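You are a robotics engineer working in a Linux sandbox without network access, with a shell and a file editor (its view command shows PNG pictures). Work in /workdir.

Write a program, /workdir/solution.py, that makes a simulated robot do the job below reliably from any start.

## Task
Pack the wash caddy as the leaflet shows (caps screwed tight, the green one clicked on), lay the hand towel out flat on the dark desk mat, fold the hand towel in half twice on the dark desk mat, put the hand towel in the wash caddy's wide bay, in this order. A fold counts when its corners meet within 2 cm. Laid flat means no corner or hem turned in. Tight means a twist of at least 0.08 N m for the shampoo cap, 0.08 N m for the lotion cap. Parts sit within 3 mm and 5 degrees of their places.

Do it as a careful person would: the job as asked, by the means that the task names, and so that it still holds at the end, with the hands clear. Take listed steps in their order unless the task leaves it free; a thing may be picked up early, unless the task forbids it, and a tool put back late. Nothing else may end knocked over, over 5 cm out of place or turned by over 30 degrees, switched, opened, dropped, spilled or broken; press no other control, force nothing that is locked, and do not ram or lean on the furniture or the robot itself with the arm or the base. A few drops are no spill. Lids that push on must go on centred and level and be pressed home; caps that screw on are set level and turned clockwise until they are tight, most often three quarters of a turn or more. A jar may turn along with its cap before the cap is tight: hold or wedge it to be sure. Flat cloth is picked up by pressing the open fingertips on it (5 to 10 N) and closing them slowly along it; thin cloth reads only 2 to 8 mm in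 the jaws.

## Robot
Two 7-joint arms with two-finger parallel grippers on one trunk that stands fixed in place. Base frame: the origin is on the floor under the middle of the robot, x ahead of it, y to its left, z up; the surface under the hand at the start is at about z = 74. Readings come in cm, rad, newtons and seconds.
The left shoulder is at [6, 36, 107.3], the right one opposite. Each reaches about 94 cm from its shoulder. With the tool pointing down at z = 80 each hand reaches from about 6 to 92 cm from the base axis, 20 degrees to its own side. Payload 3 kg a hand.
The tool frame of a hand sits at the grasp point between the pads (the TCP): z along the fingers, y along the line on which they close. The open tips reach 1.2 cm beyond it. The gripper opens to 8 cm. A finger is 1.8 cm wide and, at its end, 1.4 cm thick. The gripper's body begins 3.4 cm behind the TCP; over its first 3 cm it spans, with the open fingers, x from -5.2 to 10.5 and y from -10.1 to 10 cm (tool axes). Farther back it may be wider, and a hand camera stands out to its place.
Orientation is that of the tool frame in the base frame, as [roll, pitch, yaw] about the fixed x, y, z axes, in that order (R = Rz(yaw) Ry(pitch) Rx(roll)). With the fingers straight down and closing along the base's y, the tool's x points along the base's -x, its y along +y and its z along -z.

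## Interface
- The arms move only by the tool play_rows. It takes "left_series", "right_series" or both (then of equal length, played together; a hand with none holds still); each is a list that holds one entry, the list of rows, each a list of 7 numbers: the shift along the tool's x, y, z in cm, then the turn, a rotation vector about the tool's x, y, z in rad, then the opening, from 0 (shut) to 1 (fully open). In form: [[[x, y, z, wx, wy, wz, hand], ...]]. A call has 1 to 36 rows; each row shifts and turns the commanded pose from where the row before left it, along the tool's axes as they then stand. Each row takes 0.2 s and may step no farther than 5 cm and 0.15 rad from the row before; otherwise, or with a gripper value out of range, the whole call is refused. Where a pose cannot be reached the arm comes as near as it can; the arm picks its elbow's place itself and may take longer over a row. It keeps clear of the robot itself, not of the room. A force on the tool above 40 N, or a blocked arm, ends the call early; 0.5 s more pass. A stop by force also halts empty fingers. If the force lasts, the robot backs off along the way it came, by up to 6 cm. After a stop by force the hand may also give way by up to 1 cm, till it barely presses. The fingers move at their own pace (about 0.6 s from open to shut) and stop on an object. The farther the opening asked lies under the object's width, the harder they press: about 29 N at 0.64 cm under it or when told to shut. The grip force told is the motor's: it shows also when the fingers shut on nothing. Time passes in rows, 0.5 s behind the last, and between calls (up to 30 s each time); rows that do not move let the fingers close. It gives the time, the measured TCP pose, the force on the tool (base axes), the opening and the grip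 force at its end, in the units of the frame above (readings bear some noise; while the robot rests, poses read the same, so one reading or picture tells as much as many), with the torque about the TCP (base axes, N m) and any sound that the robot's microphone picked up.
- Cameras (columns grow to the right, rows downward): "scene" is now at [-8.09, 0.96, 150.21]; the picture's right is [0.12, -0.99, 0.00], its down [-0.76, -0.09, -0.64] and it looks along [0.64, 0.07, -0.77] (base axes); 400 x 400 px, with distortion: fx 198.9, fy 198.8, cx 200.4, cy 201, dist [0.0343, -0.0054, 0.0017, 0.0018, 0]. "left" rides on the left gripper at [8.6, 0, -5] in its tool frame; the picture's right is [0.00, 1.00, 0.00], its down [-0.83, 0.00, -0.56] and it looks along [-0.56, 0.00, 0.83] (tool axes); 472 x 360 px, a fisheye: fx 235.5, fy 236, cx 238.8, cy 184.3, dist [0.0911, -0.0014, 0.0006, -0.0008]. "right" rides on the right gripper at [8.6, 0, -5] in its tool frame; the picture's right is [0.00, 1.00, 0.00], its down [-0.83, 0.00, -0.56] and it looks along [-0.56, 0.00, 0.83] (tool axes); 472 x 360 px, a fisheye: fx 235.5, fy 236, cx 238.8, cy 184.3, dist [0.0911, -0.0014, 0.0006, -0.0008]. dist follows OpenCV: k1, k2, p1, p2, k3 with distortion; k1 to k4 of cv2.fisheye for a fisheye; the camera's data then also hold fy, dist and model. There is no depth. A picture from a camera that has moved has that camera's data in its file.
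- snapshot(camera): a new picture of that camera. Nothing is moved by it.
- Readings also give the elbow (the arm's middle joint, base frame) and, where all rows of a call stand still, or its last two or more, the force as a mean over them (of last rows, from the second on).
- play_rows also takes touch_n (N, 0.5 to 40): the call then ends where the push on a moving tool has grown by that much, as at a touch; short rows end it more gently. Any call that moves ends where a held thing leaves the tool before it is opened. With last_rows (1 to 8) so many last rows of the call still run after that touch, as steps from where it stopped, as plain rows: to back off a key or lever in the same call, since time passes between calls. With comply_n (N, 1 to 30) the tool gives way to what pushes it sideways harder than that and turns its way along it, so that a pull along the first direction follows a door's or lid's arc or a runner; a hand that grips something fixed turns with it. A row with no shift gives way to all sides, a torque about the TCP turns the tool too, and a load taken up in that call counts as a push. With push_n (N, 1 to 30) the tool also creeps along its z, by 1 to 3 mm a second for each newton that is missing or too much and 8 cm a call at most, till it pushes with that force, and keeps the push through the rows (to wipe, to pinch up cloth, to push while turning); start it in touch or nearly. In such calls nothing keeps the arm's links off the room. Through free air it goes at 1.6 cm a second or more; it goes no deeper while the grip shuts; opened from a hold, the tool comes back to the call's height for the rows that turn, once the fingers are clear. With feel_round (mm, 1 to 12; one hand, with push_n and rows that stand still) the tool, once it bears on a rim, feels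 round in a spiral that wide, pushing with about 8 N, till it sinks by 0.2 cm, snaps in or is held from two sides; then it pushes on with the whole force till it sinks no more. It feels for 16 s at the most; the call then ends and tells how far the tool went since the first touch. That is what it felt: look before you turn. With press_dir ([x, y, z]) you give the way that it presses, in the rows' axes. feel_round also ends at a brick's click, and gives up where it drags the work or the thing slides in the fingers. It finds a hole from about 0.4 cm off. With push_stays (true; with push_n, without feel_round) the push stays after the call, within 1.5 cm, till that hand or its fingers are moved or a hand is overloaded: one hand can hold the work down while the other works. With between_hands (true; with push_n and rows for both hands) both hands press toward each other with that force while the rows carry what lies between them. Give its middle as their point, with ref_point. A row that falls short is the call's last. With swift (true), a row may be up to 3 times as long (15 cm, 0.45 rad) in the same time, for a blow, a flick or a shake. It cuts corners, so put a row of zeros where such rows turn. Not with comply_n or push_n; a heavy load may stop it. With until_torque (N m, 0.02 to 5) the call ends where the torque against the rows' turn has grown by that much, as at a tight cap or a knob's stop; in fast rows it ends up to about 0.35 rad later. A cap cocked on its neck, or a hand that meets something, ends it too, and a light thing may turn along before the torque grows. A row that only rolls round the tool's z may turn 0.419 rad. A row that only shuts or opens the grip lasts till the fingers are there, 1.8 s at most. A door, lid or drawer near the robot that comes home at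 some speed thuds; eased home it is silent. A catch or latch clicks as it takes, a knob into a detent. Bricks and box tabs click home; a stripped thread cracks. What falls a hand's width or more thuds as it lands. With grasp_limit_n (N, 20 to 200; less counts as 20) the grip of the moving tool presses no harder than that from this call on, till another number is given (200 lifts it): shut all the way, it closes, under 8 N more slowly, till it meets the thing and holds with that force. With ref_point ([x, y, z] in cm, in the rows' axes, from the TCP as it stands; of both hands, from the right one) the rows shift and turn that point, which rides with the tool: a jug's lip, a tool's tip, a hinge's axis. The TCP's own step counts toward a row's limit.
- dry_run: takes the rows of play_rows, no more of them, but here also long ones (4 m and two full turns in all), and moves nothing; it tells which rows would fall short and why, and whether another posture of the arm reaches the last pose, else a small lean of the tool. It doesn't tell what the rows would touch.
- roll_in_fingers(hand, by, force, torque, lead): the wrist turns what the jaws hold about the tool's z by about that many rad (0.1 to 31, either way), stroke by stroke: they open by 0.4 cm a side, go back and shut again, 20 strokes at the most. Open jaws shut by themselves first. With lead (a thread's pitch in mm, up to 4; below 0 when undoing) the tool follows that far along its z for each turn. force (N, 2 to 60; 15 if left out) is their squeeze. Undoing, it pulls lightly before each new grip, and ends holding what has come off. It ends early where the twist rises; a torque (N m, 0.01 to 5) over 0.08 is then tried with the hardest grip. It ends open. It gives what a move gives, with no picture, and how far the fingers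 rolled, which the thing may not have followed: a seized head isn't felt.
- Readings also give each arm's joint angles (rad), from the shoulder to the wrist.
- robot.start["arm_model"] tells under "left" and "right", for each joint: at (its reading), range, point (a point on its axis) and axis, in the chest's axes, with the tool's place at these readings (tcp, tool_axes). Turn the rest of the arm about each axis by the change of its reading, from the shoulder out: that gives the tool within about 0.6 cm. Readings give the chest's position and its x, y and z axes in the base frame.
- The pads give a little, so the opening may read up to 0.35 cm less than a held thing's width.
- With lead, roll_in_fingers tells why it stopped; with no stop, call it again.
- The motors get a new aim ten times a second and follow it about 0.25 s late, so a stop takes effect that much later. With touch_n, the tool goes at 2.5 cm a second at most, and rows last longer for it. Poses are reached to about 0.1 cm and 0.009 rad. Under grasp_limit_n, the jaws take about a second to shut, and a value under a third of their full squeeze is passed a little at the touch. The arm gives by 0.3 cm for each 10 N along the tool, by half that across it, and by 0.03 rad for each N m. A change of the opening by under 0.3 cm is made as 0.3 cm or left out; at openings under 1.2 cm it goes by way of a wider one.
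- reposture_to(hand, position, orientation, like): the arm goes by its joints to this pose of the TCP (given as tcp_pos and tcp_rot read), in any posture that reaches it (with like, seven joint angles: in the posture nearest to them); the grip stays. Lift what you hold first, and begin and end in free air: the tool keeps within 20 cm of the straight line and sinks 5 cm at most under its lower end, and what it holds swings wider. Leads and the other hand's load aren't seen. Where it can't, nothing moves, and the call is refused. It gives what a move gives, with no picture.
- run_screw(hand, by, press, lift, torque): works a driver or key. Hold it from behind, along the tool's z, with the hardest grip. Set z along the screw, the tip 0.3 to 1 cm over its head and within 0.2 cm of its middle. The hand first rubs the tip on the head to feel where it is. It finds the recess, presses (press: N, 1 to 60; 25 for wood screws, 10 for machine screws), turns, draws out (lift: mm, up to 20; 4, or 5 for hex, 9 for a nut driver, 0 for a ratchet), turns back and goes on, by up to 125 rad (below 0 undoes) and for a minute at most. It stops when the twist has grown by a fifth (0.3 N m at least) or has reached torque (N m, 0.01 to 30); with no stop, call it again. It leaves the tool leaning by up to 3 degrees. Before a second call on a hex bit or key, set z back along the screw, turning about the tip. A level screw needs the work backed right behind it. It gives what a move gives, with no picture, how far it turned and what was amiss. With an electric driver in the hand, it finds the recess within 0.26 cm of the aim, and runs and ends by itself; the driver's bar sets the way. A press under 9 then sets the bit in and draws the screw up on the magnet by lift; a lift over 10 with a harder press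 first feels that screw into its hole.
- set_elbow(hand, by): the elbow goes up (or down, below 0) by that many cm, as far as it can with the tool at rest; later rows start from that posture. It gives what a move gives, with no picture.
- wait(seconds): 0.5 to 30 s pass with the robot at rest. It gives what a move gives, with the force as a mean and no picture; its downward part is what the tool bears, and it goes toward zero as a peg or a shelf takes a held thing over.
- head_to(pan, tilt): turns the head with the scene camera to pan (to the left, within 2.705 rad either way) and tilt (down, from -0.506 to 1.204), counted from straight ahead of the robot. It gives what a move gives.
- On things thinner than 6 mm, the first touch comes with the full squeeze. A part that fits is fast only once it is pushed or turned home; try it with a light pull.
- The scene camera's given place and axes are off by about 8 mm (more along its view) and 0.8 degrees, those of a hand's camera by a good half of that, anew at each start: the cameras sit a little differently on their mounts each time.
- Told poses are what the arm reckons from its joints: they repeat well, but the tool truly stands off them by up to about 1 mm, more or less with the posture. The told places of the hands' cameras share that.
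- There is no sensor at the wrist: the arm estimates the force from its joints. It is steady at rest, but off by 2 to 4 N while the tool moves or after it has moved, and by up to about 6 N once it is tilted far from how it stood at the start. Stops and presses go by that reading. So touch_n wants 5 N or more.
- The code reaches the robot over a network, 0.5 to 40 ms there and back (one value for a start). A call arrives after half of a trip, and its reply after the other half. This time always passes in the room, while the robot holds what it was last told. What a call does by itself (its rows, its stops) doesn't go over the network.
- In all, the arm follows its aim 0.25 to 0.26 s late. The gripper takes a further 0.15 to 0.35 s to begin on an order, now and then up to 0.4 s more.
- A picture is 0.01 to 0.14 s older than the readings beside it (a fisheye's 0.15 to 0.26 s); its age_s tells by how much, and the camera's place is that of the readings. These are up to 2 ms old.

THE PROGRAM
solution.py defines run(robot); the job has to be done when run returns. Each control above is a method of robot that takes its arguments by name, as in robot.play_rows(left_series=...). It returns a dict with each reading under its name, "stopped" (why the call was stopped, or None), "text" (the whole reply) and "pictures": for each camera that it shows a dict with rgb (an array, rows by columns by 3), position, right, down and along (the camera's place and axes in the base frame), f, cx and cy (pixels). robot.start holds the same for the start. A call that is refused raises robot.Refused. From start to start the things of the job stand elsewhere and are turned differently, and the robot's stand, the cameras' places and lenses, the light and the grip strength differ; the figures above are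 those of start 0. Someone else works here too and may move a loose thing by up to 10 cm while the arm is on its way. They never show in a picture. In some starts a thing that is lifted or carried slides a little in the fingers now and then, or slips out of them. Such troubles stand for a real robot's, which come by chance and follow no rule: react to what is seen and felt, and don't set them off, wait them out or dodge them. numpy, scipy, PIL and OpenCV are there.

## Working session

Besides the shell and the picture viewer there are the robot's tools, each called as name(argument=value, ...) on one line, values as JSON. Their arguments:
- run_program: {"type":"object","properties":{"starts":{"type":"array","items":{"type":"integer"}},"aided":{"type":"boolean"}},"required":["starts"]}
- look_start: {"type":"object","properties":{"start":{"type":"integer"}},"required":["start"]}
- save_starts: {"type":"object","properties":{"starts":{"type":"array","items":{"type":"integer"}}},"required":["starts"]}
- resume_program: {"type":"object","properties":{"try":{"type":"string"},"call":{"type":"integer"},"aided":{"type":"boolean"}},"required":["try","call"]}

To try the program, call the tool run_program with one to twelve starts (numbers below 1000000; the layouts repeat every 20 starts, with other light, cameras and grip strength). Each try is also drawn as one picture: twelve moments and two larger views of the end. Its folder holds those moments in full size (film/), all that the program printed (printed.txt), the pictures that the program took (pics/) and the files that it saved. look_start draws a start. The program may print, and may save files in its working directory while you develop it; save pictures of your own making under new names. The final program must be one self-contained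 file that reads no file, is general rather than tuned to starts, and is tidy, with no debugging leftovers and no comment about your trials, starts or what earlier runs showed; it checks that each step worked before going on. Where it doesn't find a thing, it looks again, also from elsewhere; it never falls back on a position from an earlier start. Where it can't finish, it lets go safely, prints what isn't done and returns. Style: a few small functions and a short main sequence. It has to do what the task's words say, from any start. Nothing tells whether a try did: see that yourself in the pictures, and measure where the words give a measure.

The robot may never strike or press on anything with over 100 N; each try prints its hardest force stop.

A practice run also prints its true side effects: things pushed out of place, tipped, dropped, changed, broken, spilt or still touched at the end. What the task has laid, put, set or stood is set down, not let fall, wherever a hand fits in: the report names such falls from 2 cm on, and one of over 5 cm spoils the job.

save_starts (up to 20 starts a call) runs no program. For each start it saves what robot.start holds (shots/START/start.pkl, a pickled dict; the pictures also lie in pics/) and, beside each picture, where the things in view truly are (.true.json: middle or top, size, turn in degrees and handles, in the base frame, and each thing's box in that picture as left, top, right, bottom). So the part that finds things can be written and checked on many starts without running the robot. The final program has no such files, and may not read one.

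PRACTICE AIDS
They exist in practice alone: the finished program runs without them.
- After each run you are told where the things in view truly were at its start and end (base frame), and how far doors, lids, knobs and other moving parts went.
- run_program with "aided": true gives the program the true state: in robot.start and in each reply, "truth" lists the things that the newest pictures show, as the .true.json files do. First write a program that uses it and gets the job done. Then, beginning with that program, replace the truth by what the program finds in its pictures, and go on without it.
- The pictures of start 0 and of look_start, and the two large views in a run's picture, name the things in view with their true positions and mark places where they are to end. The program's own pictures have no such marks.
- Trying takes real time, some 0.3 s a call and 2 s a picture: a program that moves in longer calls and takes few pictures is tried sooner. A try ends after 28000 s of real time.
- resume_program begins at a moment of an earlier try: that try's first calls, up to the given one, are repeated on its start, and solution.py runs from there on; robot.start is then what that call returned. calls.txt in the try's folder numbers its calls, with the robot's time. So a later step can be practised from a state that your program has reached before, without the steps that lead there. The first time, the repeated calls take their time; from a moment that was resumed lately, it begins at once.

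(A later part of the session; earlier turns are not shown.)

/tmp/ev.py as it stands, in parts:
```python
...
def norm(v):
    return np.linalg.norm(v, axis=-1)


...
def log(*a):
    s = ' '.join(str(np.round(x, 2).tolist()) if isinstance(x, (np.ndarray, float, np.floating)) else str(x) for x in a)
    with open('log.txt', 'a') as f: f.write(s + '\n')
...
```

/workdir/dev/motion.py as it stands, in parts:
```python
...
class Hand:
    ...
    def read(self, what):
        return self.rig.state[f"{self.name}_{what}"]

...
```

```bash
cd /workdir; cat > xv.py <<'E'
# per-variant change of corners between consecutive TOP views: xv.py RUN
import sys,glob,re,numpy as np,ast
def f(v): return '('+','.join(f'{x:4.1f}' for x in v)+')'
def M(C): return max(np.linalg.norm(a[:2]-b[:2]) for a in C for b in C)
al={}
for d in sorted(glob.glob(f'/workdir/runs/{sys.argv[1]}_start*'),key=lambda d:int(d.split('start')[1])):
    L=open(d+'/log.txt').read().split('\n'); print(d.split('_')[-1]); pend=None; o=None
    for l in L:
        if l.startswith('TOP'):
            m=re.search(r'(\[\[[-\d., \[\]]*\]\]) ([\d.]+)$',l)
            if m: last=np.array(ast.literal_eval(m.group(1)))
            if pend and 'y' in pend and 'name' in pend:
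                y=pend['y']; R=np.array([[np.cos(y),np.sin(y)],[-np.sin(y),np.cos(y)]]); post=last[o][:,:2]@R.T; post-=post[0]
                ch=post-pend['pre']
                print('  ',pend['name'],'gap',pend['gap'],'hang',f(pend['hang']),'pre',''.join(f(x) for x in pend['pre'][1:]),'ch',''.join(f(x) for x in ch[1:]),f'M {M(pend["pre"]):.1f}->{M(post):.1f} Mch {M(ch):.1f}', 'z',f(last[o][:,2]), end=' ')
                al.setdefault(pend['name'],[]).append(np.r_[ch[1:].ravel(),M(ch),pend['gap'],M(pend['pre'])]); pend='done'
        if l.startswith('FOLDED?') and pend=='done': print(l[8:]); pend=None
        if l.startswith('PINCH'): gap=ast.literal_eval(l[6:])[0]
        if l.startswith('VAR'): pend['name']=l[4]
        if l.startswith(('TROUBLE','SNAG')): print('  ',l[:100])
        if re.match(r'(G1|G3|H3|REL3) ',l):
            tag,rest=l.split(' ',1); a,b=rest.split(']] [['); H=np.array(ast.literal_eval(a+']]')); C=np.array(ast.literal_eval('[['+b))
            if tag=='G1': c=last[:,:2]-last[:,:2].mean(0); o=np.argsort(np.arctan2(c[:,1],c[:,0]))[[1,0,3,2]]; continue
            y=H[0][3]; R=np.array([[np.cos(y),np.sin(y)],[-np.sin(y),np.cos(y)]])
            if tag=='G3': pre=last[o][:,:2]@R.T; pend=dict(pre=pre-pre[0],gap=gap)
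            if tag=='H3': pend['hang']=C[o][1:,2]-C[o][0,2]
            if tag=='REL3': pend['y']=y
for k in sorted(al):
    e=np.array(al[k]); print(k,len(e),'CBA',''.join(f(x) for x in np.median(e[:,:6],0).reshape(3,2)),'sd',f(e[:,:6].std(0)),'Mch',np.sort(e[:,6]).round(1).tolist(),'gap',np.sort(e[:,7]).round(2).tolist())
E
python3 xv.py 027
```

```text
start60
   R gap 1.82 hang ( 0.7, 1.5, 2.7) pre (-0.0,-0.3)( 0.4,-0.4)( 0.7, 0.2) ch (-0.5, 0.1)(-0.8,-0.2)(-1.6,-0.5) M 0.9->0.9 Mch 1.7 z (74.3,74.9,75.5,76.4) [14.31, 22.26] 0.26 0.0
   P gap 1.96 hang ( 0.7, 1.1, 2.3) pre (-0.5,-0.2)(-0.4,-0.6)(-0.9,-0.2) ch ( 0.1, 0.2)( 0.0,-0.1)( 0.0, 0.4) M 0.9->1.0 Mch 0.6 z (74.3,74.9,75.4,76.4) [14.21, 21.75] 0.26 0.0
   E gap 1.99 hang ( 0.8, 1.3, 2.6) pre (-0.4, 0.0)(-0.4,-0.7)(-0.9, 0.2) ch (-0.0,-0.1)( 0.1, 0.1)( 0.5, 0.3) M 1.0->1.1 Mch 0.6 z (74.3,74.9,75.4,76.4) [14.18, 21.81] 0.25 0.0
   H gap 1.57 hang ( 0.7, 1.2, 2.9) pre (-0.4,-0.1)(-0.3,-0.6)(-0.4, 0.5) ch (-0.4,-0.3)(-0.5,-0.3)(-0.5,-0.6) M 1.1->1.2 Mch 0.8 z (74.3,74.9,75.5,76.4) [14.68, 21.47] 0.26 0.0
   F gap 1.96 hang ( 0.6, 0.9, 2.4) pre (-0.8,-0.3)(-0.9,-0.8)(-0.9,-0.0) ch ( 0.3, 0.4)( 0.1, 0.1)(-0.3, 0.4) M 1.2->1.3 Mch 0.6 z (74.3,75.0,75.4,76.4) [14.82, 21.33] 0.26 0.0
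   R gap 1.93 hang ( 0.6, 1.0, 2.5) pre (-0.5, 0.1)(-0.8,-0.7)(-1.2, 0.4) ch (-0.1,-0.1)(-0.1,-0.1)(-0.2,-0.0) M 1.3->1.5 Mch 0.2 z (74.3,74.9,75.4,76.4) [14.68, 21.27] 0.26 0.0
   P gap 1.99 hang ( 0.6, 1.0, 2.5) pre (-0.6,-0.0)(-0.9,-0.8)(-1.4, 0.4) ch (-0.1, 0.0)(-0.3,-0.1)(-0.2,-0.3) M 1.5->1.6 Mch 0.3 z (74.9,75.6,76.0,77.0) [14.46, 20.8] 0.25 0.12
start61
   H gap 1.7 hang (-0.6, 1.1, 1.2) pre (-1.2,-0.6)( 0.5,-0.3)( 0.0,-0.9) ch (-1.2,-1.1)(-0.8,-0.6)(-0.4,-0.5) M 1.6->2.9 Mch 1.6 z (74.3,75.0,74.9,76.4) [14.71, 21.85] 0.26 0.0
   F gap 2.0 hang (-1.0, 1.0, 0.9) pre (-2.4,-1.6)(-0.4,-0.9)(-0.5,-1.4) ch (-0.3,-0.3)(-1.2,-0.2)(-1.9,-0.5) M 2.9->3.3 Mch 2.0 z (74.5,75.1,75.4,76.5) [15.63, 21.31] 0.26 0.0
   R gap 2.07 hang ( 0.1, 1.8, 2.3) pre (-2.7,-1.9)(-1.6,-1.1)(-2.4,-1.9) ch ( 0.2, 2.2)(-0.4, 1.9)(-0.1, 2.2) M 3.3->2.5 Mch 2.2 z (74.5,75.1,75.5,76.5) [15.87, 21.61] 0.26 0.0
   P gap 2.18 hang ( 0.3, 1.6, 1.9) pre (-2.5, 0.5)(-1.9, 1.0)(-2.5, 0.5) ch (-0.8,-0.0)(-1.2,-0.4)(-1.5,-0.4) M 2.5->4.0 Mch 1.6 z (74.5,74.9,75.5,76.6) [16.77, 21.96] 0.27 0.52
   E gap 2.29 hang ( 3.4, 4.2, 4.9) pre (-3.2, 1.0)(-3.0, 1.1)(-3.9, 0.7) ch ( 0.3, 0.8)( 0.5, 1.1)( 0.6, 1.0) M 4.0->3.7 Mch 1.2 z (74.5,75.1,75.4,76.5) [16.44, 21.97] 0.27 0.44
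   H gap 1.85 hang ( 3.5, 5.5, 5.7) pre (-3.0, 1.6)(-2.7, 2.0)(-3.4, 1.4) ch ( 1.1, 0.4)( 0.5, 0.9)( 0.5, 0.7) M 3.7->3.6 Mch 1.2 z (74.4,75.0,75.5,76.6) [16.06, 22.53] 0.27 0.24
   F gap 1.96 hang ( 3.1, 5.4, 5.2) pre (-1.8, 2.1)(-2.1, 3.0)(-2.8, 2.2) ch (-0.3, 0.9)(-1.1, 0.3)(-1.7, 0.3) M 3.6->5.1 Mch 1.7 z (75.0,75.7,76.0,77.1) [16.49, 22.1] 0.28 18.04
start63
   TROUBLE the pinch got no cloth
   TROUBLE the pinch got no cloth
   H gap 1.64 hang ( 0.4, 2.1, 2.8) pre (-0.0,-0.4)( 0.8,-0.2)( 0.6,-0.1) ch (-0.6,-0.4)(-0.2,-0.1)(-0.5,-0.7) M 0.8->1.3 Mch 0.8 z (74.3,74.9,75.1,76.4) [14.69, 21.51] 0.26 0.0
   F gap 2.16 hang ( 0.3, 1.2, 1.5) pre (-0.7,-0.7)( 0.6,-0.4)(-0.0,-0.8) ch ( 0.3, 0.3)( 0.0,-0.2)(-0.2,-0.4) M 1.3->1.2 Mch 0.9 z (74.3,74.7,75.1,76.3) [14.4, 21.94] 0.26 0.0
   R gap 1.99 hang ( 0.5, 1.1, 1.3) pre (-0.4,-0.4)( 0.6,-0.6)(-0.2,-1.2) ch ( 0.1, 0.2)(-0.4,-0.1)(-0.1, 0.2) M 1.2->1.0 Mch 0.6 z (74.3,74.8,75.3,76.3) [14.33, 21.43] 0.26 0.0
   P gap 1.97 hang ( 0.7, 1.1, 1.4) pre (-0.3,-0.2)( 0.2,-0.7)(-0.3,-1.0) ch ( 0.0, 0.1)( 0.0, 0.1)( 0.1, 0.0) M 1.0->1.0 Mch 0.1 z (74.3,74.8,75.3,76.2) [14.59, 21.17] 0.26 0.0
   E gap 2.12 hang ( 0.8, 1.4, 1.9) pre (-0.3,-0.1)( 0.2,-0.6)(-0.2,-1.0) ch ( 0.2,-0.0)( 0.1,-0.2)( 0.0,-0.2) M 1.0->1.2 Mch 0.3 z (74.3,74.8,75.3,76.2) [14.54, 21.28] 0.26 0.56
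   H gap 1.6 hang ( 0.7, 1.3, 2.0) pre (-0.1,-0.1)( 0.3,-0.8)(-0.3,-1.2) ch ( 0.4, 1.8)(-0.2, 2.2)(-0.2, 2.1) M 1.2->1.7 Mch 2.2 z (74.3,74.8,75.4,76.3) [14.75, 20.96] 0.25 0.0
   F gap 2.23 hang ( 3.1, 3.6, 4.2) pre ( 0.5, 1.7)( 0.2, 1.4)(-0.4, 0.9) ch (-0.5, 0.2)(-0.8,-0.1)(-0.9,-0.1) M 1.7->1.9 Mch 0.9 z (74.9,75.5,75.9,76.9) [15.8, 17.6] 0.21 7.56
start65
   R gap 1.84 hang ( 0.4, 1.1, 3.5) pre ( 0.1,-0.4)( 0.4,-0.6)( 0.4,-0.4) ch (-0.1, 0.1)(-0.6,-0.1)( 0.4, 0.8) M 0.7->1.5 Mch 1.3 z (74.3,74.8,75.3,76.1) [14.55, 22.47] 0.26 0.0
   P gap 1.86 hang ( 0.7, 1.0, 3.2) pre (-0.0,-0.3)(-0.3,-0.7)( 0.8, 0.3) ch ( 0.2, 0.3)(-0.2,-0.0)(-0.0,-0.0) M 1.5->1.6 Mch 0.6 z (74.3,74.8,75.1,76.0) [14.53, 21.91] 0.26 0.0
   E gap 1.99 hang ( 1.2, 1.3, 3.8) pre ( 0.2,-0.0)(-0.5,-0.7)( 0.8, 0.3) ch ( 0.0,-0.2)(-0.1,-0.5)(-0.0,-0.3) M 1.6->1.8 Mch 0.5 z (74.3,74.8,75.1,76.0) [14.72, 21.99] 0.26 0.08
   H gap 1.53 hang ( 0.8, 1.2, 2.8) pre ( 0.2,-0.2)(-0.8,-1.1)( 0.8,-0.1) ch (-0.1, 0.0)(-0.0, 0.1)(-0.3,-0.6) M 1.8->1.3 Mch 0.7 z (74.3,74.8,75.1,75.9) [14.65, 21.71] 0.26 0.0
   F gap 1.9 hang ( 0.8, 1.0, 2.2) pre ( 0.1,-0.2)(-0.9,-1.0)( 0.5,-0.7) ch ( 0.1, 0.2)(-0.0,-0.0)(-0.1,-0.3) M 1.3->1.5 Mch 0.5 z (74.3,74.8,75.3,75.8) [15.13, 19.67] 0.23 1.48
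   R gap 2.09 hang ( 1.4, 1.9, 3.3) pre ( 0.2,-0.0)(-1.0,-0.9)( 0.3,-1.0) ch ( 0.5, 0.7)( 0.7, 0.7)( 0.8, 1.2) M 1.5->1.5 Mch 1.5 z (74.3,74.7,75.3,75.8) [15.27, 18.51] 0.2 2.08
   P gap 2.19 hang ( 0.8, 1.3, 3.2) pre ( 0.8, 0.6)(-0.3,-0.1)( 1.1, 0.0) ch (-0.5,-0.5)(-0.2,-0.5)( 0.3, 0.3) M 1.5->2.1 Mch 1.1 z (74.9,75.4,75.8,76.2) [16.29, 17.48] 0.19 8.52
start66
   H gap 1.22 hang ( 3.0, 3.6, 5.5) pre ( 0.2,-0.2)( 0.7,-0.7)( 0.8, 0.3) ch ( 0.7, 3.4)( 0.2, 3.2)( 0.0, 2.9) M 1.0->3.3 Mch 3.5 z (74.5,74.8,75.3,76.6) [14.52, 21.53] 0.25 0.08
   F gap 1.84 hang ( 5.0, 5.8, 7.0) pre ( 1.3, 3.1)( 1.2, 2.4)( 1.2, 3.1) ch ( 0.8, 1.1)( 0.8, 1.5)( 0.1, 1.3) M 3.3->4.7 Mch 1.7 z (74.6,74.5,75.0,76.5) [14.6, 21.99] 0.26 0.64
   R gap 1.94 hang ( 5.2, 5.5, 7.5) pre ( 2.1, 4.2)( 2.0, 3.9)( 1.3, 4.4) ch ( 0.0, 0.2)(-0.4,-0.5)(-0.3, 0.1) M 4.7->4.9 Mch 0.8 z (74.6,74.8,75.1,76.5) [14.56, 21.85] 0.26 0.08
   P gap 1.94 hang ( 5.0, 5.1, 7.5) pre ( 2.1, 4.4)( 1.6, 3.4)( 1.0, 4.5) ch (-0.3,-0.2)(-0.8,-0.6)(-0.5,-0.3) M 4.9->4.6 Mch 1.0 z (74.6,74.9,75.2,76.6) [14.98, 21.62] 0.26 0.0
   E gap 2.01 hang ( 5.7, 5.9, 7.8) pre ( 1.8, 4.2)( 0.8, 2.8)( 0.5, 4.2) ch ( 1.4, 1.3)( 1.6, 1.6)( 1.6, 1.4) M 4.6->6.4 Mch 2.3 z (74.6,74.3,74.6,76.3) [15.22, 21.6] 0.25 0.4
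   SNAG stopped in row 3 (left hand): the force on the tool passed its limit at 40 N (the readings are 
   H gap 1.5 hang ( 4.7, 4.7, 6.7) pre ( 3.9, 5.0)( 3.0, 4.0)( 2.9, 5.3) ch (-0.7,-0.7)(-1.0,-1.0)(-1.0,-1.1) M 6.4->5.4 Mch 1.4 z (74.5,74.3,74.7,76.4) [15.11, 21.54] 0.25 0.0
   F gap 1.73 hang ( 5.1, 5.0, 7.5) pre ( 3.7, 3.9)( 2.3, 2.8)( 2.3, 4.0) ch (-1.4, 0.5)(-1.3, 0.1)(-1.9, 0.2) M 5.4->5.0 Mch 1.9 z (75.1,75.1,75.4,77.1) [15.38, 17.49] 0.21 2.28
start69
   F gap 1.65 hang ( 0.8, 1.6, 3.2) pre ( 0.5, 0.2)( 1.0,-0.2)( 0.9, 0.5) ch (-0.6,-0.3)(-1.0,-0.5)(-1.1,-0.3) M 1.0->0.9 Mch 1.1 z (74.3,74.9,75.4,76.4) [14.22, 22.27] 0.27 0.0
   R gap 1.78 hang ( 0.4, 0.8, 2.3) pre (-0.1,-0.1)(-0.0,-0.7)(-0.2, 0.2) ch (-0.3,-0.3)(-0.5,-0.3)(-0.7, 0.1) M 0.9->1.4 Mch 0.7 z (74.4,74.8,75.3,76.3) [14.32, 21.82] 0.26 0.0
   P gap 1.82 hang ( 0.7, 1.0, 2.6) pre (-0.4,-0.4)(-0.5,-1.0)(-0.9, 0.3) ch ( 0.0, 0.2)(-0.2, 0.1)(-0.2,-0.2) M 1.4->1.1 Mch 0.5 z (74.4,74.9,75.4,76.4) [14.63, 21.01] 0.26 0.0
   E gap 1.99 hang ( 0.9, 1.3, 3.3) pre (-0.4,-0.2)(-0.7,-0.9)(-1.1, 0.1) ch ( 0.1, 0.1)( 0.1, 0.1)( 0.3,-0.0) M 1.1->1.0 Mch 0.3 z (74.4,74.9,75.3,76.3) [14.55, 21.15] 0.26 2.56
   H gap 1.54 hang ( 0.3, 0.6, 2.2) pre (-0.3,-0.1)(-0.6,-0.8)(-0.8, 0.1) ch (-0.1,-0.4)( 0.4,-0.4)( 0.3,-0.9) M 1.0->1.2 Mch 1.0 z (74.3,74.8,75.3,76.3) [14.6, 21.69] 0.26 0.0
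   F gap 1.75 hang ( 0.7, 1.0, 2.4) pre (-0.4,-0.5)(-0.3,-1.2)(-0.6,-0.7) ch ( 0.2, 0.3)( 0.0, 0.5)(-0.1, 1.1) M 1.2->1.2 Mch 1.2 z (74.3,74.9,75.4,76.4) [14.18, 21.75] 0.26 0.0
   R gap 1.78 hang ( 0.7, 1.1, 2.9) pre (-0.2,-0.2)(-0.3,-0.7)(-0.7, 0.4) ch (-0.1, 0.1)( 0.0,-0.0)( 0.2, 0.5) M 1.2->1.6 Mch 0.5 z (74.9,75.5,76.0,77.0) [14.4, 20.57] 0.25 5.76
start70
   E gap 1.71 hang ( 0.3, 0.7, 1.9) pre (-0.1,-0.2)( 0.6,-0.7)( 0.5,-0.2) ch (-0.2,-0.1)(-1.0,-0.3)(-1.0,-0.2) M 0.9->1.1 Mch 1.0 z (74.3,74.9,75.5,76.1) [14.46, 22.01] 0.25 0.24
   H gap 1.33 hang ( 4.9, 5.5, 7.6) pre (-0.3,-0.3)(-0.5,-1.0)(-0.5,-0.3) ch ( 0.6, 4.2)( 0.9, 4.5)( 1.6, 4.9) M 1.1->4.7 Mch 5.2 z (74.3,74.9,75.5,75.9) [14.76, 21.25] 0.25 0.2
   F gap 1.71 hang ( 6.0, 6.6, 8.5) pre ( 0.2, 3.9)( 0.3, 3.5)( 1.0, 4.6) ch ( 0.0, 1.1)(-0.3, 0.8)(-0.8, 1.0) M 4.7->5.6 Mch 1.2 z (74.3,74.9,75.6,76.0) [14.41, 21.63] 0.25 2.32
   R gap 1.8 hang ( 5.9, 6.2, 8.2) pre ( 0.6, 5.0)( 0.3, 4.3)( 0.6, 5.6) ch (-0.8, 0.1)(-0.7, 0.0)(-1.1,-0.4) M 5.6->5.2 Mch 1.2 z (74.3,74.9,75.6,76.1) [14.73, 18.64] 0.22 8.24
   P gap 2.57 hang ( 8.0, 9.2,10.9) pre ( 0.2, 5.1)(-0.1, 4.3)(-0.1, 5.2) ch (-0.6, 1.5)( 0.1, 2.0)(-0.1, 1.7) M 5.2->6.9 Mch 2.0 z (74.3,74.9,75.5,76.0) [15.0, 20.16] 0.23 7.88
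   E gap 2.42 hang ( 6.6, 8.5,10.0) pre (-0.2, 6.6)( 0.2, 6.3)( 0.0, 6.9) ch ( 0.4,-0.5)( 0.2,-2.5)( 0.6,-2.2) M 6.9->6.1 Mch 2.5 z (74.3,74.8,75.0,75.8) [15.0, 17.57] 0.2 1.04
   H gap 2.05 hang ( 7.7, 8.9,11.1) pre ( 0.3, 6.1)( 0.4, 3.8)( 0.6, 4.7) ch (-1.0, 1.1)( 0.8, 3.7)( 0.7, 4.9) M 6.1->9.7 Mch 4.9 z (74.9,75.5,75.8,76.2) [15.2, 22.33] 0.25 22.76
start71
   H gap 1.51 hang ( 0.5, 1.8, 2.0) pre (-0.2,-0.3)( 0.5,-0.3)( 0.3,-0.2) ch ( 0.1,-0.0)( 0.6,-0.1)(-0.1,-1.1) M 0.7->1.3 Mch 1.2 z (74.3,74.8,75.2,76.6) [14.85, 22.19] 0.27 0.0
   F gap 1.78 hang ( 0.5, 1.1, 1.2) pre (-0.1,-0.3)( 1.0,-0.5)( 0.1,-1.3) ch ( 0.0, 0.1)(-0.4,-0.1)(-0.2, 0.6) M 1.3->0.8 Mch 0.8 z (74.3,74.9,75.4,76.7) [14.49, 21.79] 0.26 0.0
   R gap 1.7 hang ( 1.3, 1.7, 2.5) pre (-0.1,-0.2)( 0.6,-0.6)(-0.1,-0.7) ch ( 0.2, 0.3)(-0.0, 0.1)(-0.1,-0.4) M 0.8->1.2 Mch 0.8 z (74.3,74.8,75.4,76.5) [14.53, 21.93] 0.27 0.0
   P gap 1.83 hang ( 1.3, 1.5, 2.3) pre ( 0.1, 0.1)( 0.6,-0.5)(-0.2,-1.1) ch (-0.2, 0.2)(-0.4, 0.0)(-0.1, 0.3) M 1.2->1.1 Mch 0.4 z (74.3,74.8,75.3,76.5) [14.47, 21.62] 0.27 0.0
   E gap 1.89 hang ( 1.8, 1.9, 2.6) pre (-0.1, 0.3)( 0.2,-0.5)(-0.3,-0.8) ch ( 0.2, 0.6)(-0.5, 0.3)(-0.5, 0.2) M 1.1->1.7 Mch 0.8 z (74.3,74.9,75.4,76.5) [14.66, 20.72] 0.25 0.0
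   H gap 1.62 hang ( 1.9, 2.0, 2.1) pre ( 0.2, 0.9)(-0.3,-0.2)(-0.8,-0.5) ch ( 0.3, 0.0)( 0.6, 0.1)( 0.7,-0.2) M 1.7->1.7 Mch 0.8 z (74.3,74.8,75.2,76.5) [14.86, 20.83] 0.25 0.0
   F gap 1.62 hang ( 3.6, 3.9, 4.6) pre ( 0.5, 0.9)( 0.3,-0.1)(-0.1,-0.7) ch ( 0.1, 2.6)( 0.4, 3.0)( 0.6, 3.6) M 1.7->3.6 Mch 3.6 z (75.0,75.2,75.8,77.1) [15.24, 21.17] 0.26 6.24
start72
   SNAG stopped in row 4 (left hand): the force on the tool passed its limit at 40 N (the readings are 
   H gap 1.4 hang ( 0.7, 1.1, 2.8) pre (-0.0,-0.5)( 0.1,-1.1)( 0.4,-0.1) ch (-0.4,-0.0)(-0.2, 0.1)(-0.5,-0.1) M 1.1->1.0 Mch 0.5 z (74.3,74.9,75.5,76.3) [14.6, 21.14] 0.26 0.0
   F gap 1.67 hang ( 0.5, 1.0, 2.9) pre (-0.4,-0.5)(-0.1,-1.0)(-0.1,-0.2) ch ( 0.3, 0.1)( 0.4, 0.2)( 0.1, 0.5) M 1.0->1.1 Mch 0.5 z (74.3,74.9,75.5,76.4) [14.52, 21.23] 0.25 0.0
   R gap 1.71 hang ( 1.2, 2.1, 4.3) pre (-0.1,-0.4)( 0.2,-0.8)( 0.0, 0.3) ch ( 0.1, 0.6)( 0.1, 0.6)(-0.1, 0.8) M 1.1->1.4 Mch 0.8 z (74.3,74.9,75.5,76.4) [14.57, 20.81] 0.24 0.72
   P gap 1.98 hang ( 1.0, 1.8, 3.9) pre ( 0.0, 0.2)( 0.3,-0.2)(-0.0, 1.1) ch (-0.3, 0.0)(-0.3, 0.0)(-0.4, 0.1) M 1.4->1.5 Mch 0.4 z (74.3,74.9,75.5,76.4) [14.51, 20.24] 0.24 0.0
   E gap 1.89 hang ( 1.6, 2.8, 4.8) pre (-0.3, 0.2)(-0.0,-0.2)(-0.4, 1.2) ch (-0.2, 0.8)(-0.1, 0.6)(-0.4,-0.6) M 1.5->1.1 Mch 1.4 z (74.3,74.9,75.5,76.3) [14.64, 20.19] 0.22 0.08
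   H gap 1.33 hang ( 1.7, 2.0, 3.7) pre (-0.2, 1.1)( 0.0, 0.4)(-0.6, 0.8) ch ( 1.8, 2.9)( 1.7, 2.6)( 2.3, 3.4) M 1.1->4.5 Mch 4.1 z (74.5,74.7,75.2,76.3) [14.51, 21.47] 0.25 0.28
   F gap 1.67 hang ( 7.4, 9.1,11.0) pre ( 1.3, 4.1)( 1.5, 3.1)( 1.4, 4.3) ch (-0.7, 2.2)(-0.1, 3.6)(-0.8, 3.4) M 4.5->7.7 Mch 3.6 z (75.1,75.4,76.0,76.8) [14.77, 22.41] 0.25 22.0
start73
   H gap 1.58 hang ( 0.2, 1.1, 2.6) pre (-0.2,-0.1)( 0.9,-0.5)( 0.9, 0.2) ch (-0.5,-0.4)(-1.2,-0.7)(-1.3,-0.3) M 1.2->1.2 Mch 1.4 z (74.3,74.9,75.4,76.4) [14.55, 22.02] 0.26 0.0
   F gap 1.88 hang ( 0.5, 0.7, 2.6) pre (-0.7,-0.4)(-0.4,-1.2)(-0.4,-0.1) ch ( 0.2, 0.2)(-0.4, 0.1)(-0.8,-0.0) M 1.2->1.4 Mch 1.1 z (74.3,74.9,75.2,76.4) [14.92, 20.9] 0.23 0.6
   R gap 2.11 hang ( 0.1, 0.1, 2.1) pre (-0.5,-0.2)(-0.9,-1.0)(-1.2,-0.0) ch (-0.2,-0.3)(-0.2,-0.5)( 0.0, 0.0) M 1.4->1.9 Mch 0.5 z (74.3,74.9,75.2,76.4) [15.14, 21.13] 0.23 0.64
   P gap 2.01 hang ( 0.1, 0.2, 2.2) pre (-0.7,-0.5)(-1.1,-1.5)(-1.2, 0.0) ch (-0.1,-0.0)( 0.0,-0.1)( 0.1,-0.2) M 1.9->1.9 Mch 0.3 z (74.3,74.9,75.2,76.4) [15.11, 21.29] 0.23 0.2
   E gap 1.88 hang ( 0.6, 0.8, 3.1) pre (-0.8,-0.5)(-1.2,-1.6)(-1.1,-0.2) ch ( 0.0,-0.0)( 0.2, 0.2)( 0.0, 0.1) M 1.9->1.7 Mch 0.2 z (74.3,74.9,75.3,76.4) [14.8, 21.2] 0.24 0.24
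   H gap 1.5 hang ( 0.1,-0.5, 1.2) pre (-0.8,-0.5)(-1.0,-1.4)(-1.1,-0.1) ch (-0.1,-0.5)( 0.1,-0.5)(-0.0,-1.2) M 1.7->2.1 Mch 1.2 z (74.3,74.8,75.3,76.4) [14.69, 21.45] 0.25 0.0
   F gap 1.96 hang ( 0.6, 1.3, 2.8) pre (-0.9,-1.0)(-0.9,-1.9)(-1.1,-1.3) ch ( 0.3, 1.2)(-0.2, 1.1)(-0.4, 1.0) M 2.1->1.5 Mch 1.2 z (74.9,75.5,75.9,77.0) [16.08, 19.48] 0.22 11.32
start77
   SNAG stopped in row 4 (left hand): the force on the tool passed its limit at 40 N (the readings are 
   E gap 1.78 hang ( 1.6, 3.6, 4.7) pre (-0.5,-0.4)( 0.5, 0.1)( 0.1,-0.2) ch ( 0.1, 0.9)(-0.5, 1.5)( 0.4, 1.6) M 1.1->1.6 Mch 1.7 z (74.3,75.2,75.5,76.1) [14.73, 21.01] 0.25 0.0
   H gap 1.51 hang ( 2.1, 3.9, 5.1) pre (-0.3, 0.5)( 0.2, 1.6)( 0.6, 1.3) ch ( 0.8, 0.8)(-0.1, 0.5)( 0.2, 0.8) M 1.6->2.2 Mch 1.1 z (74.3,74.9,75.5,76.1) [14.74, 20.84] 0.25 0.0
   F gap 1.64 hang ( 2.0, 3.7, 4.5) pre ( 0.6, 1.2)( 0.3, 2.1)( 1.0, 2.0) ch ( 0.1, 0.4)(-0.6, 0.1)(-0.7, 0.0) M 2.2->2.2 Mch 0.9 z (74.3,74.9,75.5,76.1) [14.6, 20.4] 0.24 0.16
   R gap 1.89 hang ( 2.4, 4.0, 4.8) pre ( 0.7, 1.6)(-0.2, 2.2)( 0.4, 2.0) ch (-0.3, 0.4)(-0.9, 0.3)(-0.9, 0.3) M 2.2->2.7 Mch 0.9 z (74.3,74.8,75.5,76.2) [14.97, 21.02] 0.24 0.8
   P gap 2.05 hang ( 3.5, 5.1, 5.9) pre ( 0.5, 2.0)(-1.0, 2.5)(-0.4, 2.3) ch ( 0.7, 1.0)( 0.3, 1.0)( 0.4, 1.0) M 2.7->3.6 Mch 1.2 z (74.3,74.8,75.6,76.2) [15.38, 19.6] 0.22 5.0
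   E gap 2.21 hang ( 3.8, 5.7, 6.5) pre ( 1.3, 3.0)(-0.6, 3.5)( 0.1, 3.3) ch (-0.4,-0.3)(-0.6,-0.5)(-0.5,-0.4) M 3.6->3.2 Mch 0.8 z (74.3,74.9,75.6,76.2) [15.29, 18.93] 0.19 5.48
   H gap 1.44 hang ( 2.3, 4.9, 6.7) pre ( 1.2, 2.6)(-0.8, 3.1)(-0.0, 2.9) ch (-0.6,-0.8)(-0.4, 0.6)(-0.4, 0.7) M 3.2->3.9 Mch 1.4 z (74.9,75.6,76.1,76.7) [15.58, 22.27] 0.26 16.36
start79
   P gap 2.0 hang ( 0.5, 1.3, 2.9) pre (-0.2,-0.4)( 1.0,-0.9)( 1.2,-0.3) ch (-0.2,-0.1)(-0.6,-0.0)(-0.9,-0.3) M 1.3->1.0 Mch 0.9 z (74.3,74.7,75.2,76.4) [14.33, 22.51] 0.27 0.0
   E gap 2.0 hang ( 0.6, 0.9, 2.5) pre (-0.4,-0.5)( 0.3,-0.9)( 0.2,-0.6) ch (-0.2, 0.1)(-0.7,-0.1)(-0.7, 0.5) M 1.0->1.1 Mch 0.9 z (74.3,74.8,75.3,76.5) [14.27, 21.37] 0.25 0.0
   H gap 1.51 hang ( 5.0, 5.8, 6.7) pre (-0.6,-0.4)(-0.4,-1.0)(-0.5,-0.1) ch ( 3.0, 4.9)( 3.4, 5.1)( 3.0, 3.9) M 1.1->5.1 Mch 6.1 z (74.5,74.4,74.8,76.3) [15.41, 20.86] 0.25 0.0
   F gap 2.0 hang ( 5.5, 6.2, 6.6) pre ( 2.5, 4.4)( 3.1, 4.0)( 2.6, 3.7) ch (-1.0, 0.4)(-0.9, 0.6)(-1.1, 0.4) M 5.1->5.1 Mch 1.2 z (74.5,74.6,75.1,76.4) [14.63, 21.91] 0.26 0.32
   R gap 2.0 hang ( 5.5, 5.9, 6.8) pre ( 1.4, 4.8)( 2.1, 4.6)( 1.4, 4.1) ch ( 0.2, 0.1)(-0.3,-0.3)(-0.2,-0.1) M 5.1->5.2 Mch 0.7 z (74.5,74.6,75.1,76.4) [14.57, 22.14] 0.26 0.2
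   P gap 2.11 hang ( 6.1, 6.2, 6.9) pre ( 1.5, 4.9)( 1.7, 4.3)( 1.1, 4.0) ch ( 0.3, 0.1)(-0.0,-0.1)(-1.3,-0.1) M 5.2->5.3 Mch 1.6 z (74.6,74.6,75.1,76.5) [14.88, 19.77] 0.23 11.92
   E gap 2.26 hang ( 5.9, 6.4, 6.8) pre ( 1.6, 5.1)( 1.5, 4.3)(-0.4, 3.9) ch (-1.1, 0.2)(-1.0, 0.1)(-0.5,-0.4) M 5.3->5.3 Mch 1.1 z (75.2,75.2,75.8,77.0) [17.17, 19.03] 0.22 22.28
E 15 CBA ( 0.0, 0.1)(-0.1, 0.1)( 0.0,-0.0) sd ( 0.5, 0.5, 0.6, 0.9, 0.7, 0.9) Mch [0.2, 0.3, 0.3, 0.5, 0.6, 0.8, 0.8, 0.9, 1.0, 1.1, 1.2, 1.4, 1.7, 2.3, 2.5] gap [1.71, 1.78, 1.88, 1.89, 1.89, 1.99, 1.99, 1.99, 2.0, 2.01, 2.12, 2.21, 2.26, 2.29, 2.42]
F 19 CBA ( 0.1, 0.4)(-0.3, 0.1)(-0.7, 0.4) sd ( 0.5, 0.7, 0.6, 1.0, 0.7, 1.1) Mch [0.5, 0.5, 0.6, 0.8, 0.9, 0.9, 0.9, 1.1, 1.1, 1.2, 1.2, 1.2, 1.2, 1.7, 1.7, 1.9, 2.0, 3.6, 3.6] gap [1.62, 1.64, 1.65, 1.67, 1.67, 1.71, 1.73, 1.75, 1.78, 1.84, 1.88, 1.9, 1.96, 1.96, 1.96, 2.0, 2.0, 2.16, 2.23]
H 20 CBA (-0.1, 0.0)( 0.0, 0.1)(-0.0,-0.1) sd ( 1.0, 1.7, 1.0, 1.8, 1.0, 2.0) Mch [0.5, 0.7, 0.8, 0.8, 0.8, 1.0, 1.1, 1.2, 1.2, 1.2, 1.4, 1.4, 1.4, 1.6, 2.2, 3.5, 4.1, 4.9, 5.2, 6.1] gap [1.22, 1.33, 1.33, 1.4, 1.44, 1.5, 1.5, 1.51, 1.51, 1.51, 1.53, 1.54, 1.57, 1.58, 1.6, 1.62, 1.64, 1.7, 1.85, 2.05]
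P 15 CBA (-0.1, 0.1)(-0.2,-0.0)(-0.1,-0.0) sd ( 0.4, 0.5, 0.4, 0.6, 0.5, 0.5) Mch [0.1, 0.3, 0.3, 0.4, 0.4, 0.5, 0.6, 0.6, 0.9, 1.0, 1.1, 1.2, 1.6, 1.6, 2.0] gap [1.82, 1.83, 1.86, 1.94, 1.96, 1.97, 1.98, 1.99, 2.0, 2.01, 2.05, 2.11, 2.18, 2.19, 2.57]
R 15 CBA (-0.1, 0.1)(-0.4,-0.1)(-0.1, 0.1) sd ( 0.3, 0.6, 0.4, 0.6, 0.6, 0.7) Mch [0.2, 0.5, 0.5, 0.6, 0.7, 0.7, 0.8, 0.8, 0.8, 0.9, 1.2, 1.3, 1.5, 1.7, 2.2] gap [1.7, 1.71, 1.78, 1.78, 1.8, 1.82, 1.84, 1.89, 1.93, 1.94, 1.99, 2.0, 2.07, 2.09, 2.11]
```

```bash
cd /workdir; cat dev/base.py; cat build.py
```

```text
"""Packs the wash caddy, then spreads the hand towel, folds it twice and lays it in the wide bay.

Lengths are in cm, in the base frame. A pose is [x, y, z, yaw, lean x, lean y]: the fingers point
down, the hand camera looks along yaw, and the wrist leans that many rad along x and y.
"""
from collections import namedtuple
from contextlib import suppress
from functools import partial
from itertools import combinations, product

import cv2
import numpy as np
from scipy.ndimage import gaussian_filter, map_coordinates, minimum_filter1d, uniform_filter
from scipy.spatial.transform import Rotation

TABLE = 74.0
TIP = 1.2  # the fingertips reach this far beyond the TCP
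FINGERS_DOWN = np.diag([-1.0, 1.0, -1.0])


class Trouble(Exception):
    """A step did not go as planned."""


# ---------------------------------------------------------------- geometry

def turn(vector):
    return Rotation.from_rotvec(vector).as_matrix()


def norm(v):
    return np.linalg.norm(v, axis=-1)


def unit(v):
    return v / (np.linalg.norm(v, axis=-1, keepdims=True) + 1e-9)


def heading(v):
    return np.arctan2(v[1], v[0])


def toward(angle):
    return np.array([np.cos(angle), np.sin(angle)])


def left_of(v):
    return np.stack([-v[..., 1], v[..., 0]], axis=-1)


def wrap(angle, period=2 * np.pi):
    return (angle + period / 2) % period - period / 2


def level(xy, z):
    return np.concatenate([xy, np.full(np.shape(xy)[:-1] + (1,), z)], axis=-1)


def pose(xy, z, yaw=0.0, lean=(0.0, 0.0)):
    return np.array([xy[0], xy[1], z, yaw, lean[0], lean[1]], float)


def shifted(p, xy=(0.0, 0.0), z=0.0):
    return p + pose(xy, z)


def tool_axes(p):
    return turn([-p[5], p[4], 0]) @ turn([0, 0, p[3]]) @ FINGERS_DOWN


# ---------------------------------------------------------------- motion

class Hand:
    def __init__(self, rig, name):
        self.rig, self.name = rig, name
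        self.opening = min(self.gap, 8.0)
        self.mount = np.zeros(8)  # its camera's errors: shift and turn on the mount, and the arm's sag
        model = rig.robot.start["arm_model"][name]
        self.shoulder = np.add(rig.state["chest position"], model["point"][0])
        self.yaw_range = np.sort(np.multiply(model["range"][6], -np.dot(model["axis"][6], model["tool_axes"][2])))

    @property
    def gap(self):
        return self.rig.state[f"{self.name}_finger_gap"]

    @property
    def holds(self):
        return self.opening == 0 and self.gap > 0.1

    @property
    def pose(self):
        position = self.rig.state[f"{self.name}_tcp_pos"]
        axes = Rotation.from_euler("xyz", self.rig.state[f"{self.name}_tcp_rot"]).as_matrix()
        lean = -unit(axes[:2, 2]) * np.arccos(np.clip(-axes[2, 2], -1, 1))
        yaw = heading(-(turn([lean[1], -lean[0], 0]) @ axes)[:, 0])
        middle = np.mean(self.yaws(position))
        return pose(position, position[2], middle + wrap(yaw - middle), lean)

    def yaws(self, xy):
        """The least and the greatest yaw that the wrist allows over xy."""
        return heading(xy[:2] - self.shoulder[:2]) + self.yaw_range + [0.25, -0.25]

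    def reaches(self, p):
        along = tool_axes(p)[:, 2]
        flange = p[:3] - 21.0 * along - self.shoulder
        wrist = np.hypot(flange @ along, norm(np.cross(flange, along)) - 8.8)
        low, high = self.yaws(p)
        return 22.3 < wrist < 70.3 and low <= p[3] <= high

    def eased(self, p):
        """Pose p, turned and leant just enough to be within reach."""
        p = pose(p, p[2], np.clip(p[3], *self.yaws(p)), p[4:])
        outward = unit(p[:2] - self.shoulder[:2])
        tries = (p + pose((0, 0), 0, 0, by * outward) for by in sorted(np.linspace(-0.6, 0.6, 25), key=abs))
        return next((q for q in tries if self.reaches(q)), p)

    def go(self, *poses, **options):
        self.rig.go({self: poses or [self.pose]}, **options)

    def touch(self, p, force=6):
        """Goes to pose p until it touches something; gives the height it came to."""
        self.go(p, step=0.5, touch_n=force)
        return self.pose[2]

    def press(self, force, rows, **options):
        """Pushes straight down; gives the height it came to."""
        self.go(rest=rows, push_n=force, press_dir=(-tool_axes(self.pose)[2]).tolist(), **options)
        return self.pose[2]

    def grip(self, opening):
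        self.go(opening=opening, rest=2)

    def unwind(self):
        """Brings the elbow back over the shoulder if the upper arm has twisted; for use in free air."""
        for radius, height in ((57, 36), (60, 32), (55, 28)):
            if abs(self.rig.state[f"{self.name}_joint angles"][2]) < 0.9:
                return
            way = unit(self.pose[:2] - self.shoulder[:2])
            with suppress(Trouble):
                self.rig.call("reposture_to", hand=self.name, position=[*(self.shoulder[:2] + radius * way).tolist(), TABLE + height],
                              orientation=[np.pi, 0.0, np.pi], like=[float(heading(way)), 0.3, 0.0, 1.8, 0.0, 1.1, 0.0])

    def look(self, *poses, **options):
        self.go(*poses, rest=2, **options)
        return View(self.rig.picture(self.name), self.mount)


class Rig:
    def __init__(self, robot):
        self.robot, self.state = robot, robot.start
        self.left, self.right = Hand(self, "left"), Hand(self, "right")

    def call(self, control, **arguments):
        try:
            self.state = getattr(self.robot, control)(**arguments)
        except self.robot.Refused as refusal:
            raise Trouble(f"{control} was refused: {refusal}") from None
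        return self.state

    def picture(self, camera):
        return self.robot.snapshot(camera=camera)["pictures"][camera]

    def go(self, ways, opening=None, step=4.0, rest=0, **options):
        """Takes the hands through their poses together. opening is one width, or one for each pose."""
        marks = np.array([[hand.pose, *way] for hand, way in ways.items()])
        legs = np.diff(marks, axis=1)
        counts = np.maximum(norm(legs[..., :3]) / step, norm(legs[..., 3:]) / 0.13).max(axis=0)
        counts = np.ceil(np.maximum(counts, 1)).astype(int)
        series = {}
        for hand, mark in zip(ways, marks):
            path = [mark[0], *np.vstack([np.linspace(a, b, n + 1)[1:] for a, b, n in zip(mark, mark[1:], counts)])]
            widths = list(np.repeat(np.broadcast_to(hand.opening if opening is None else opening, len(counts)), counts))
            hand.opening = widths[-1]
            path, widths = path + path[-1:] * rest, widths + widths[-1:] * rest
            series[f"{hand.name}_series"] = [row(a, b, width) for a, b, width in zip(path, path[1:], widths)]
        for first in range(0, counts.sum() + rest, 36):
            reply = self.call("play_rows", **{name: [rows[first:first + 36]] for name, rows in series.items()}, **options)
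            if reply["stopped"] and ("touch_n" in options or "feel_round" in options):
                return
            if reply["stopped"] or "out of reach" in reply["text"]:
                raise Trouble(reply["stopped"] or "a pose was out of reach")


def row(a, b, opening):
    axes = tool_axes(a)
    twist = Rotation.from_matrix(axes.T @ tool_axes(b)).as_rotvec()
    return [*(axes.T @ (b[:3] - a[:3])).tolist(), *twist.tolist(), float(opening) / 8]


# ---------------------------------------------------------------- pictures

HUES = {"pink": 342, "green": 125, "blue": 210, "orange": 27}
MOUNT_SLACK = np.repeat([0.5, 0.008, 0.004], [3, 3, 2])
CONTRASTS = {"pink": (1, -1, 0), "green": (-0.5, 1, -0.5), "blue": (-0.5, -0.5, 1), "orange": (1, 0, -1), "dark": (-0.3, -0.3, -0.3)}


class View:
    """A picture, freed of its colour cast, with the camera that took it."""

    def __init__(self, picture, mount=np.zeros(8)):
        self.camera, self.mount = picture, mount
        self.axes = Rotation.from_matrix(np.transpose([picture[k] for k in ("right", "down", "along")])).as_matrix()
        rgb = picture["rgb"].astype(np.float32) + 1
        tint = (rgb / rgb.mean(axis=2, keepdims=True)).reshape(-1, 3)
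        greyish = np.ptp(tint, axis=1) < max(0.4, np.percentile(np.ptp(tint, axis=1), 20))
        self.rgb = rgb / np.median(tint[greyish], axis=0)
        self.hsv = cv2.cvtColor(cv2.GaussianBlur(self.rgb, (0, 0), 0.8), cv2.COLOR_RGB2HSV)

    def rays(self, points, mount=None):
        mount = self.mount if mount is None else mount
        return ((points - self.camera["position"]) @ (turn([*mount[6:], 0]) @ self.axes) - mount[:3]) @ turn(mount[3:6])

    def project(self, points, mount=None):
        rays, camera = self.rays(points, mount), self.camera
        angle = np.arctan2(norm(rays[..., :2]), rays[..., 2])[..., None]
        if camera["model"] == "fisheye":
            spread, terms = angle, camera["dist"]
        else:
            spread, terms = np.tan(np.minimum(angle, 1.1)), camera["dist"][:2]
        spread = spread * np.polyval([*terms[::-1], 1], spread ** 2)
        return unit(rays[..., :2]) * spread * [camera["f"], camera["fy"]] + [camera["cx"], camera["cy"]]

    def mask(self, colour):
        hue, saturation, value = np.moveaxis(self.hsv, 2, 0)
        return ((np.abs(wrap(hue - HUES[colour], 360)) < 24) & (saturation > 0.27) & (saturation * value > 12)).astype(np.float32)

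    def contrast(self, colour):
        return cv2.GaussianBlur(self.rgb @ np.float32(CONTRASTS[colour]), (0, 0), 0.7)

    def at(self, image, points):
        """The image's values where the points show; NaN outside the picture."""
        return sample(image, self.project(points))


def sample(image, pixels):
    return map_coordinates(image, [pixels[..., 1], pixels[..., 0]], order=1, cval=np.nan)


def grid(centre, reach, spacing):
    """A square of table points: the first index runs along x, the second along y."""
    ticks = np.arange(-reach, reach, spacing)
    return np.stack(np.meshgrid(centre[0] + ticks, centre[1] + ticks, indexing="ij"), axis=-1)


def peak(scores, places):
    index = np.unravel_index(np.argmax(scores), scores.shape)
    return scores[index], places[index]


def colour_edges(view, colour, starts, normals, width):
    """Where the colour ends, searched from these pixels along their normals."""
    steps = np.arange(-width - 1, width + 1.1, 0.25)
    profiles = sample(view.contrast(colour), starts[:, None] + steps[:, None] * normals[:, None])
    falls = np.nan_to_num(profiles[:, :-8] - profiles[:, 8:])
    best = falls.argmax(axis=1)[:, None]
    weights = np.maximum(falls - 0.7 * falls.max(axis=1, keepdims=True), 0) * (np.abs(np.arange(falls.shape[1]) - best) <= 5)
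    offsets = weights @ steps[4:-4] / (weights.sum(axis=1) + 1e-9)
    found = (falls.max(axis=1) > 7) & (np.abs(steps[4:-4][best[:, 0]]) < width)
    return starts + offsets[:, None] * normals, found


def robust_fit(misfit, values, expected, slack, scale):
    """Least squares that discounts misfits beyond scale and holds the values to expected +- slack."""
    free = np.flatnonzero(slack)
    nudges = np.diag(slack)[free]
    errors = misfit(values)
    slopes = np.transpose([(misfit(values + 1e-3 * nudge) - errors) / 1e-3 for nudge in nudges])
    steps = np.zeros(len(free))
    for _ in range(12):
        weighted = slopes.T / (1 + ((errors + slopes @ steps) / scale) ** 2)
        steps = -np.linalg.solve(weighted @ slopes + np.eye(len(free)), weighted @ errors + (values - expected)[free] / slack[free])
    return values + steps @ nudges
import sys, pickle
L=[pickle.load(open(f'/workdir/shots/{i}/start.pkl','rb'))['left_tcp_pos'] for i in range(20)]
open('/workdir/solution.py','w').write('\n\n'.join(open(f'/workdir/dev/{n}.py').read().replace('LAYOUTS',str(L)).strip('\n')+'\n' for n in sys.argv[1:]))
```

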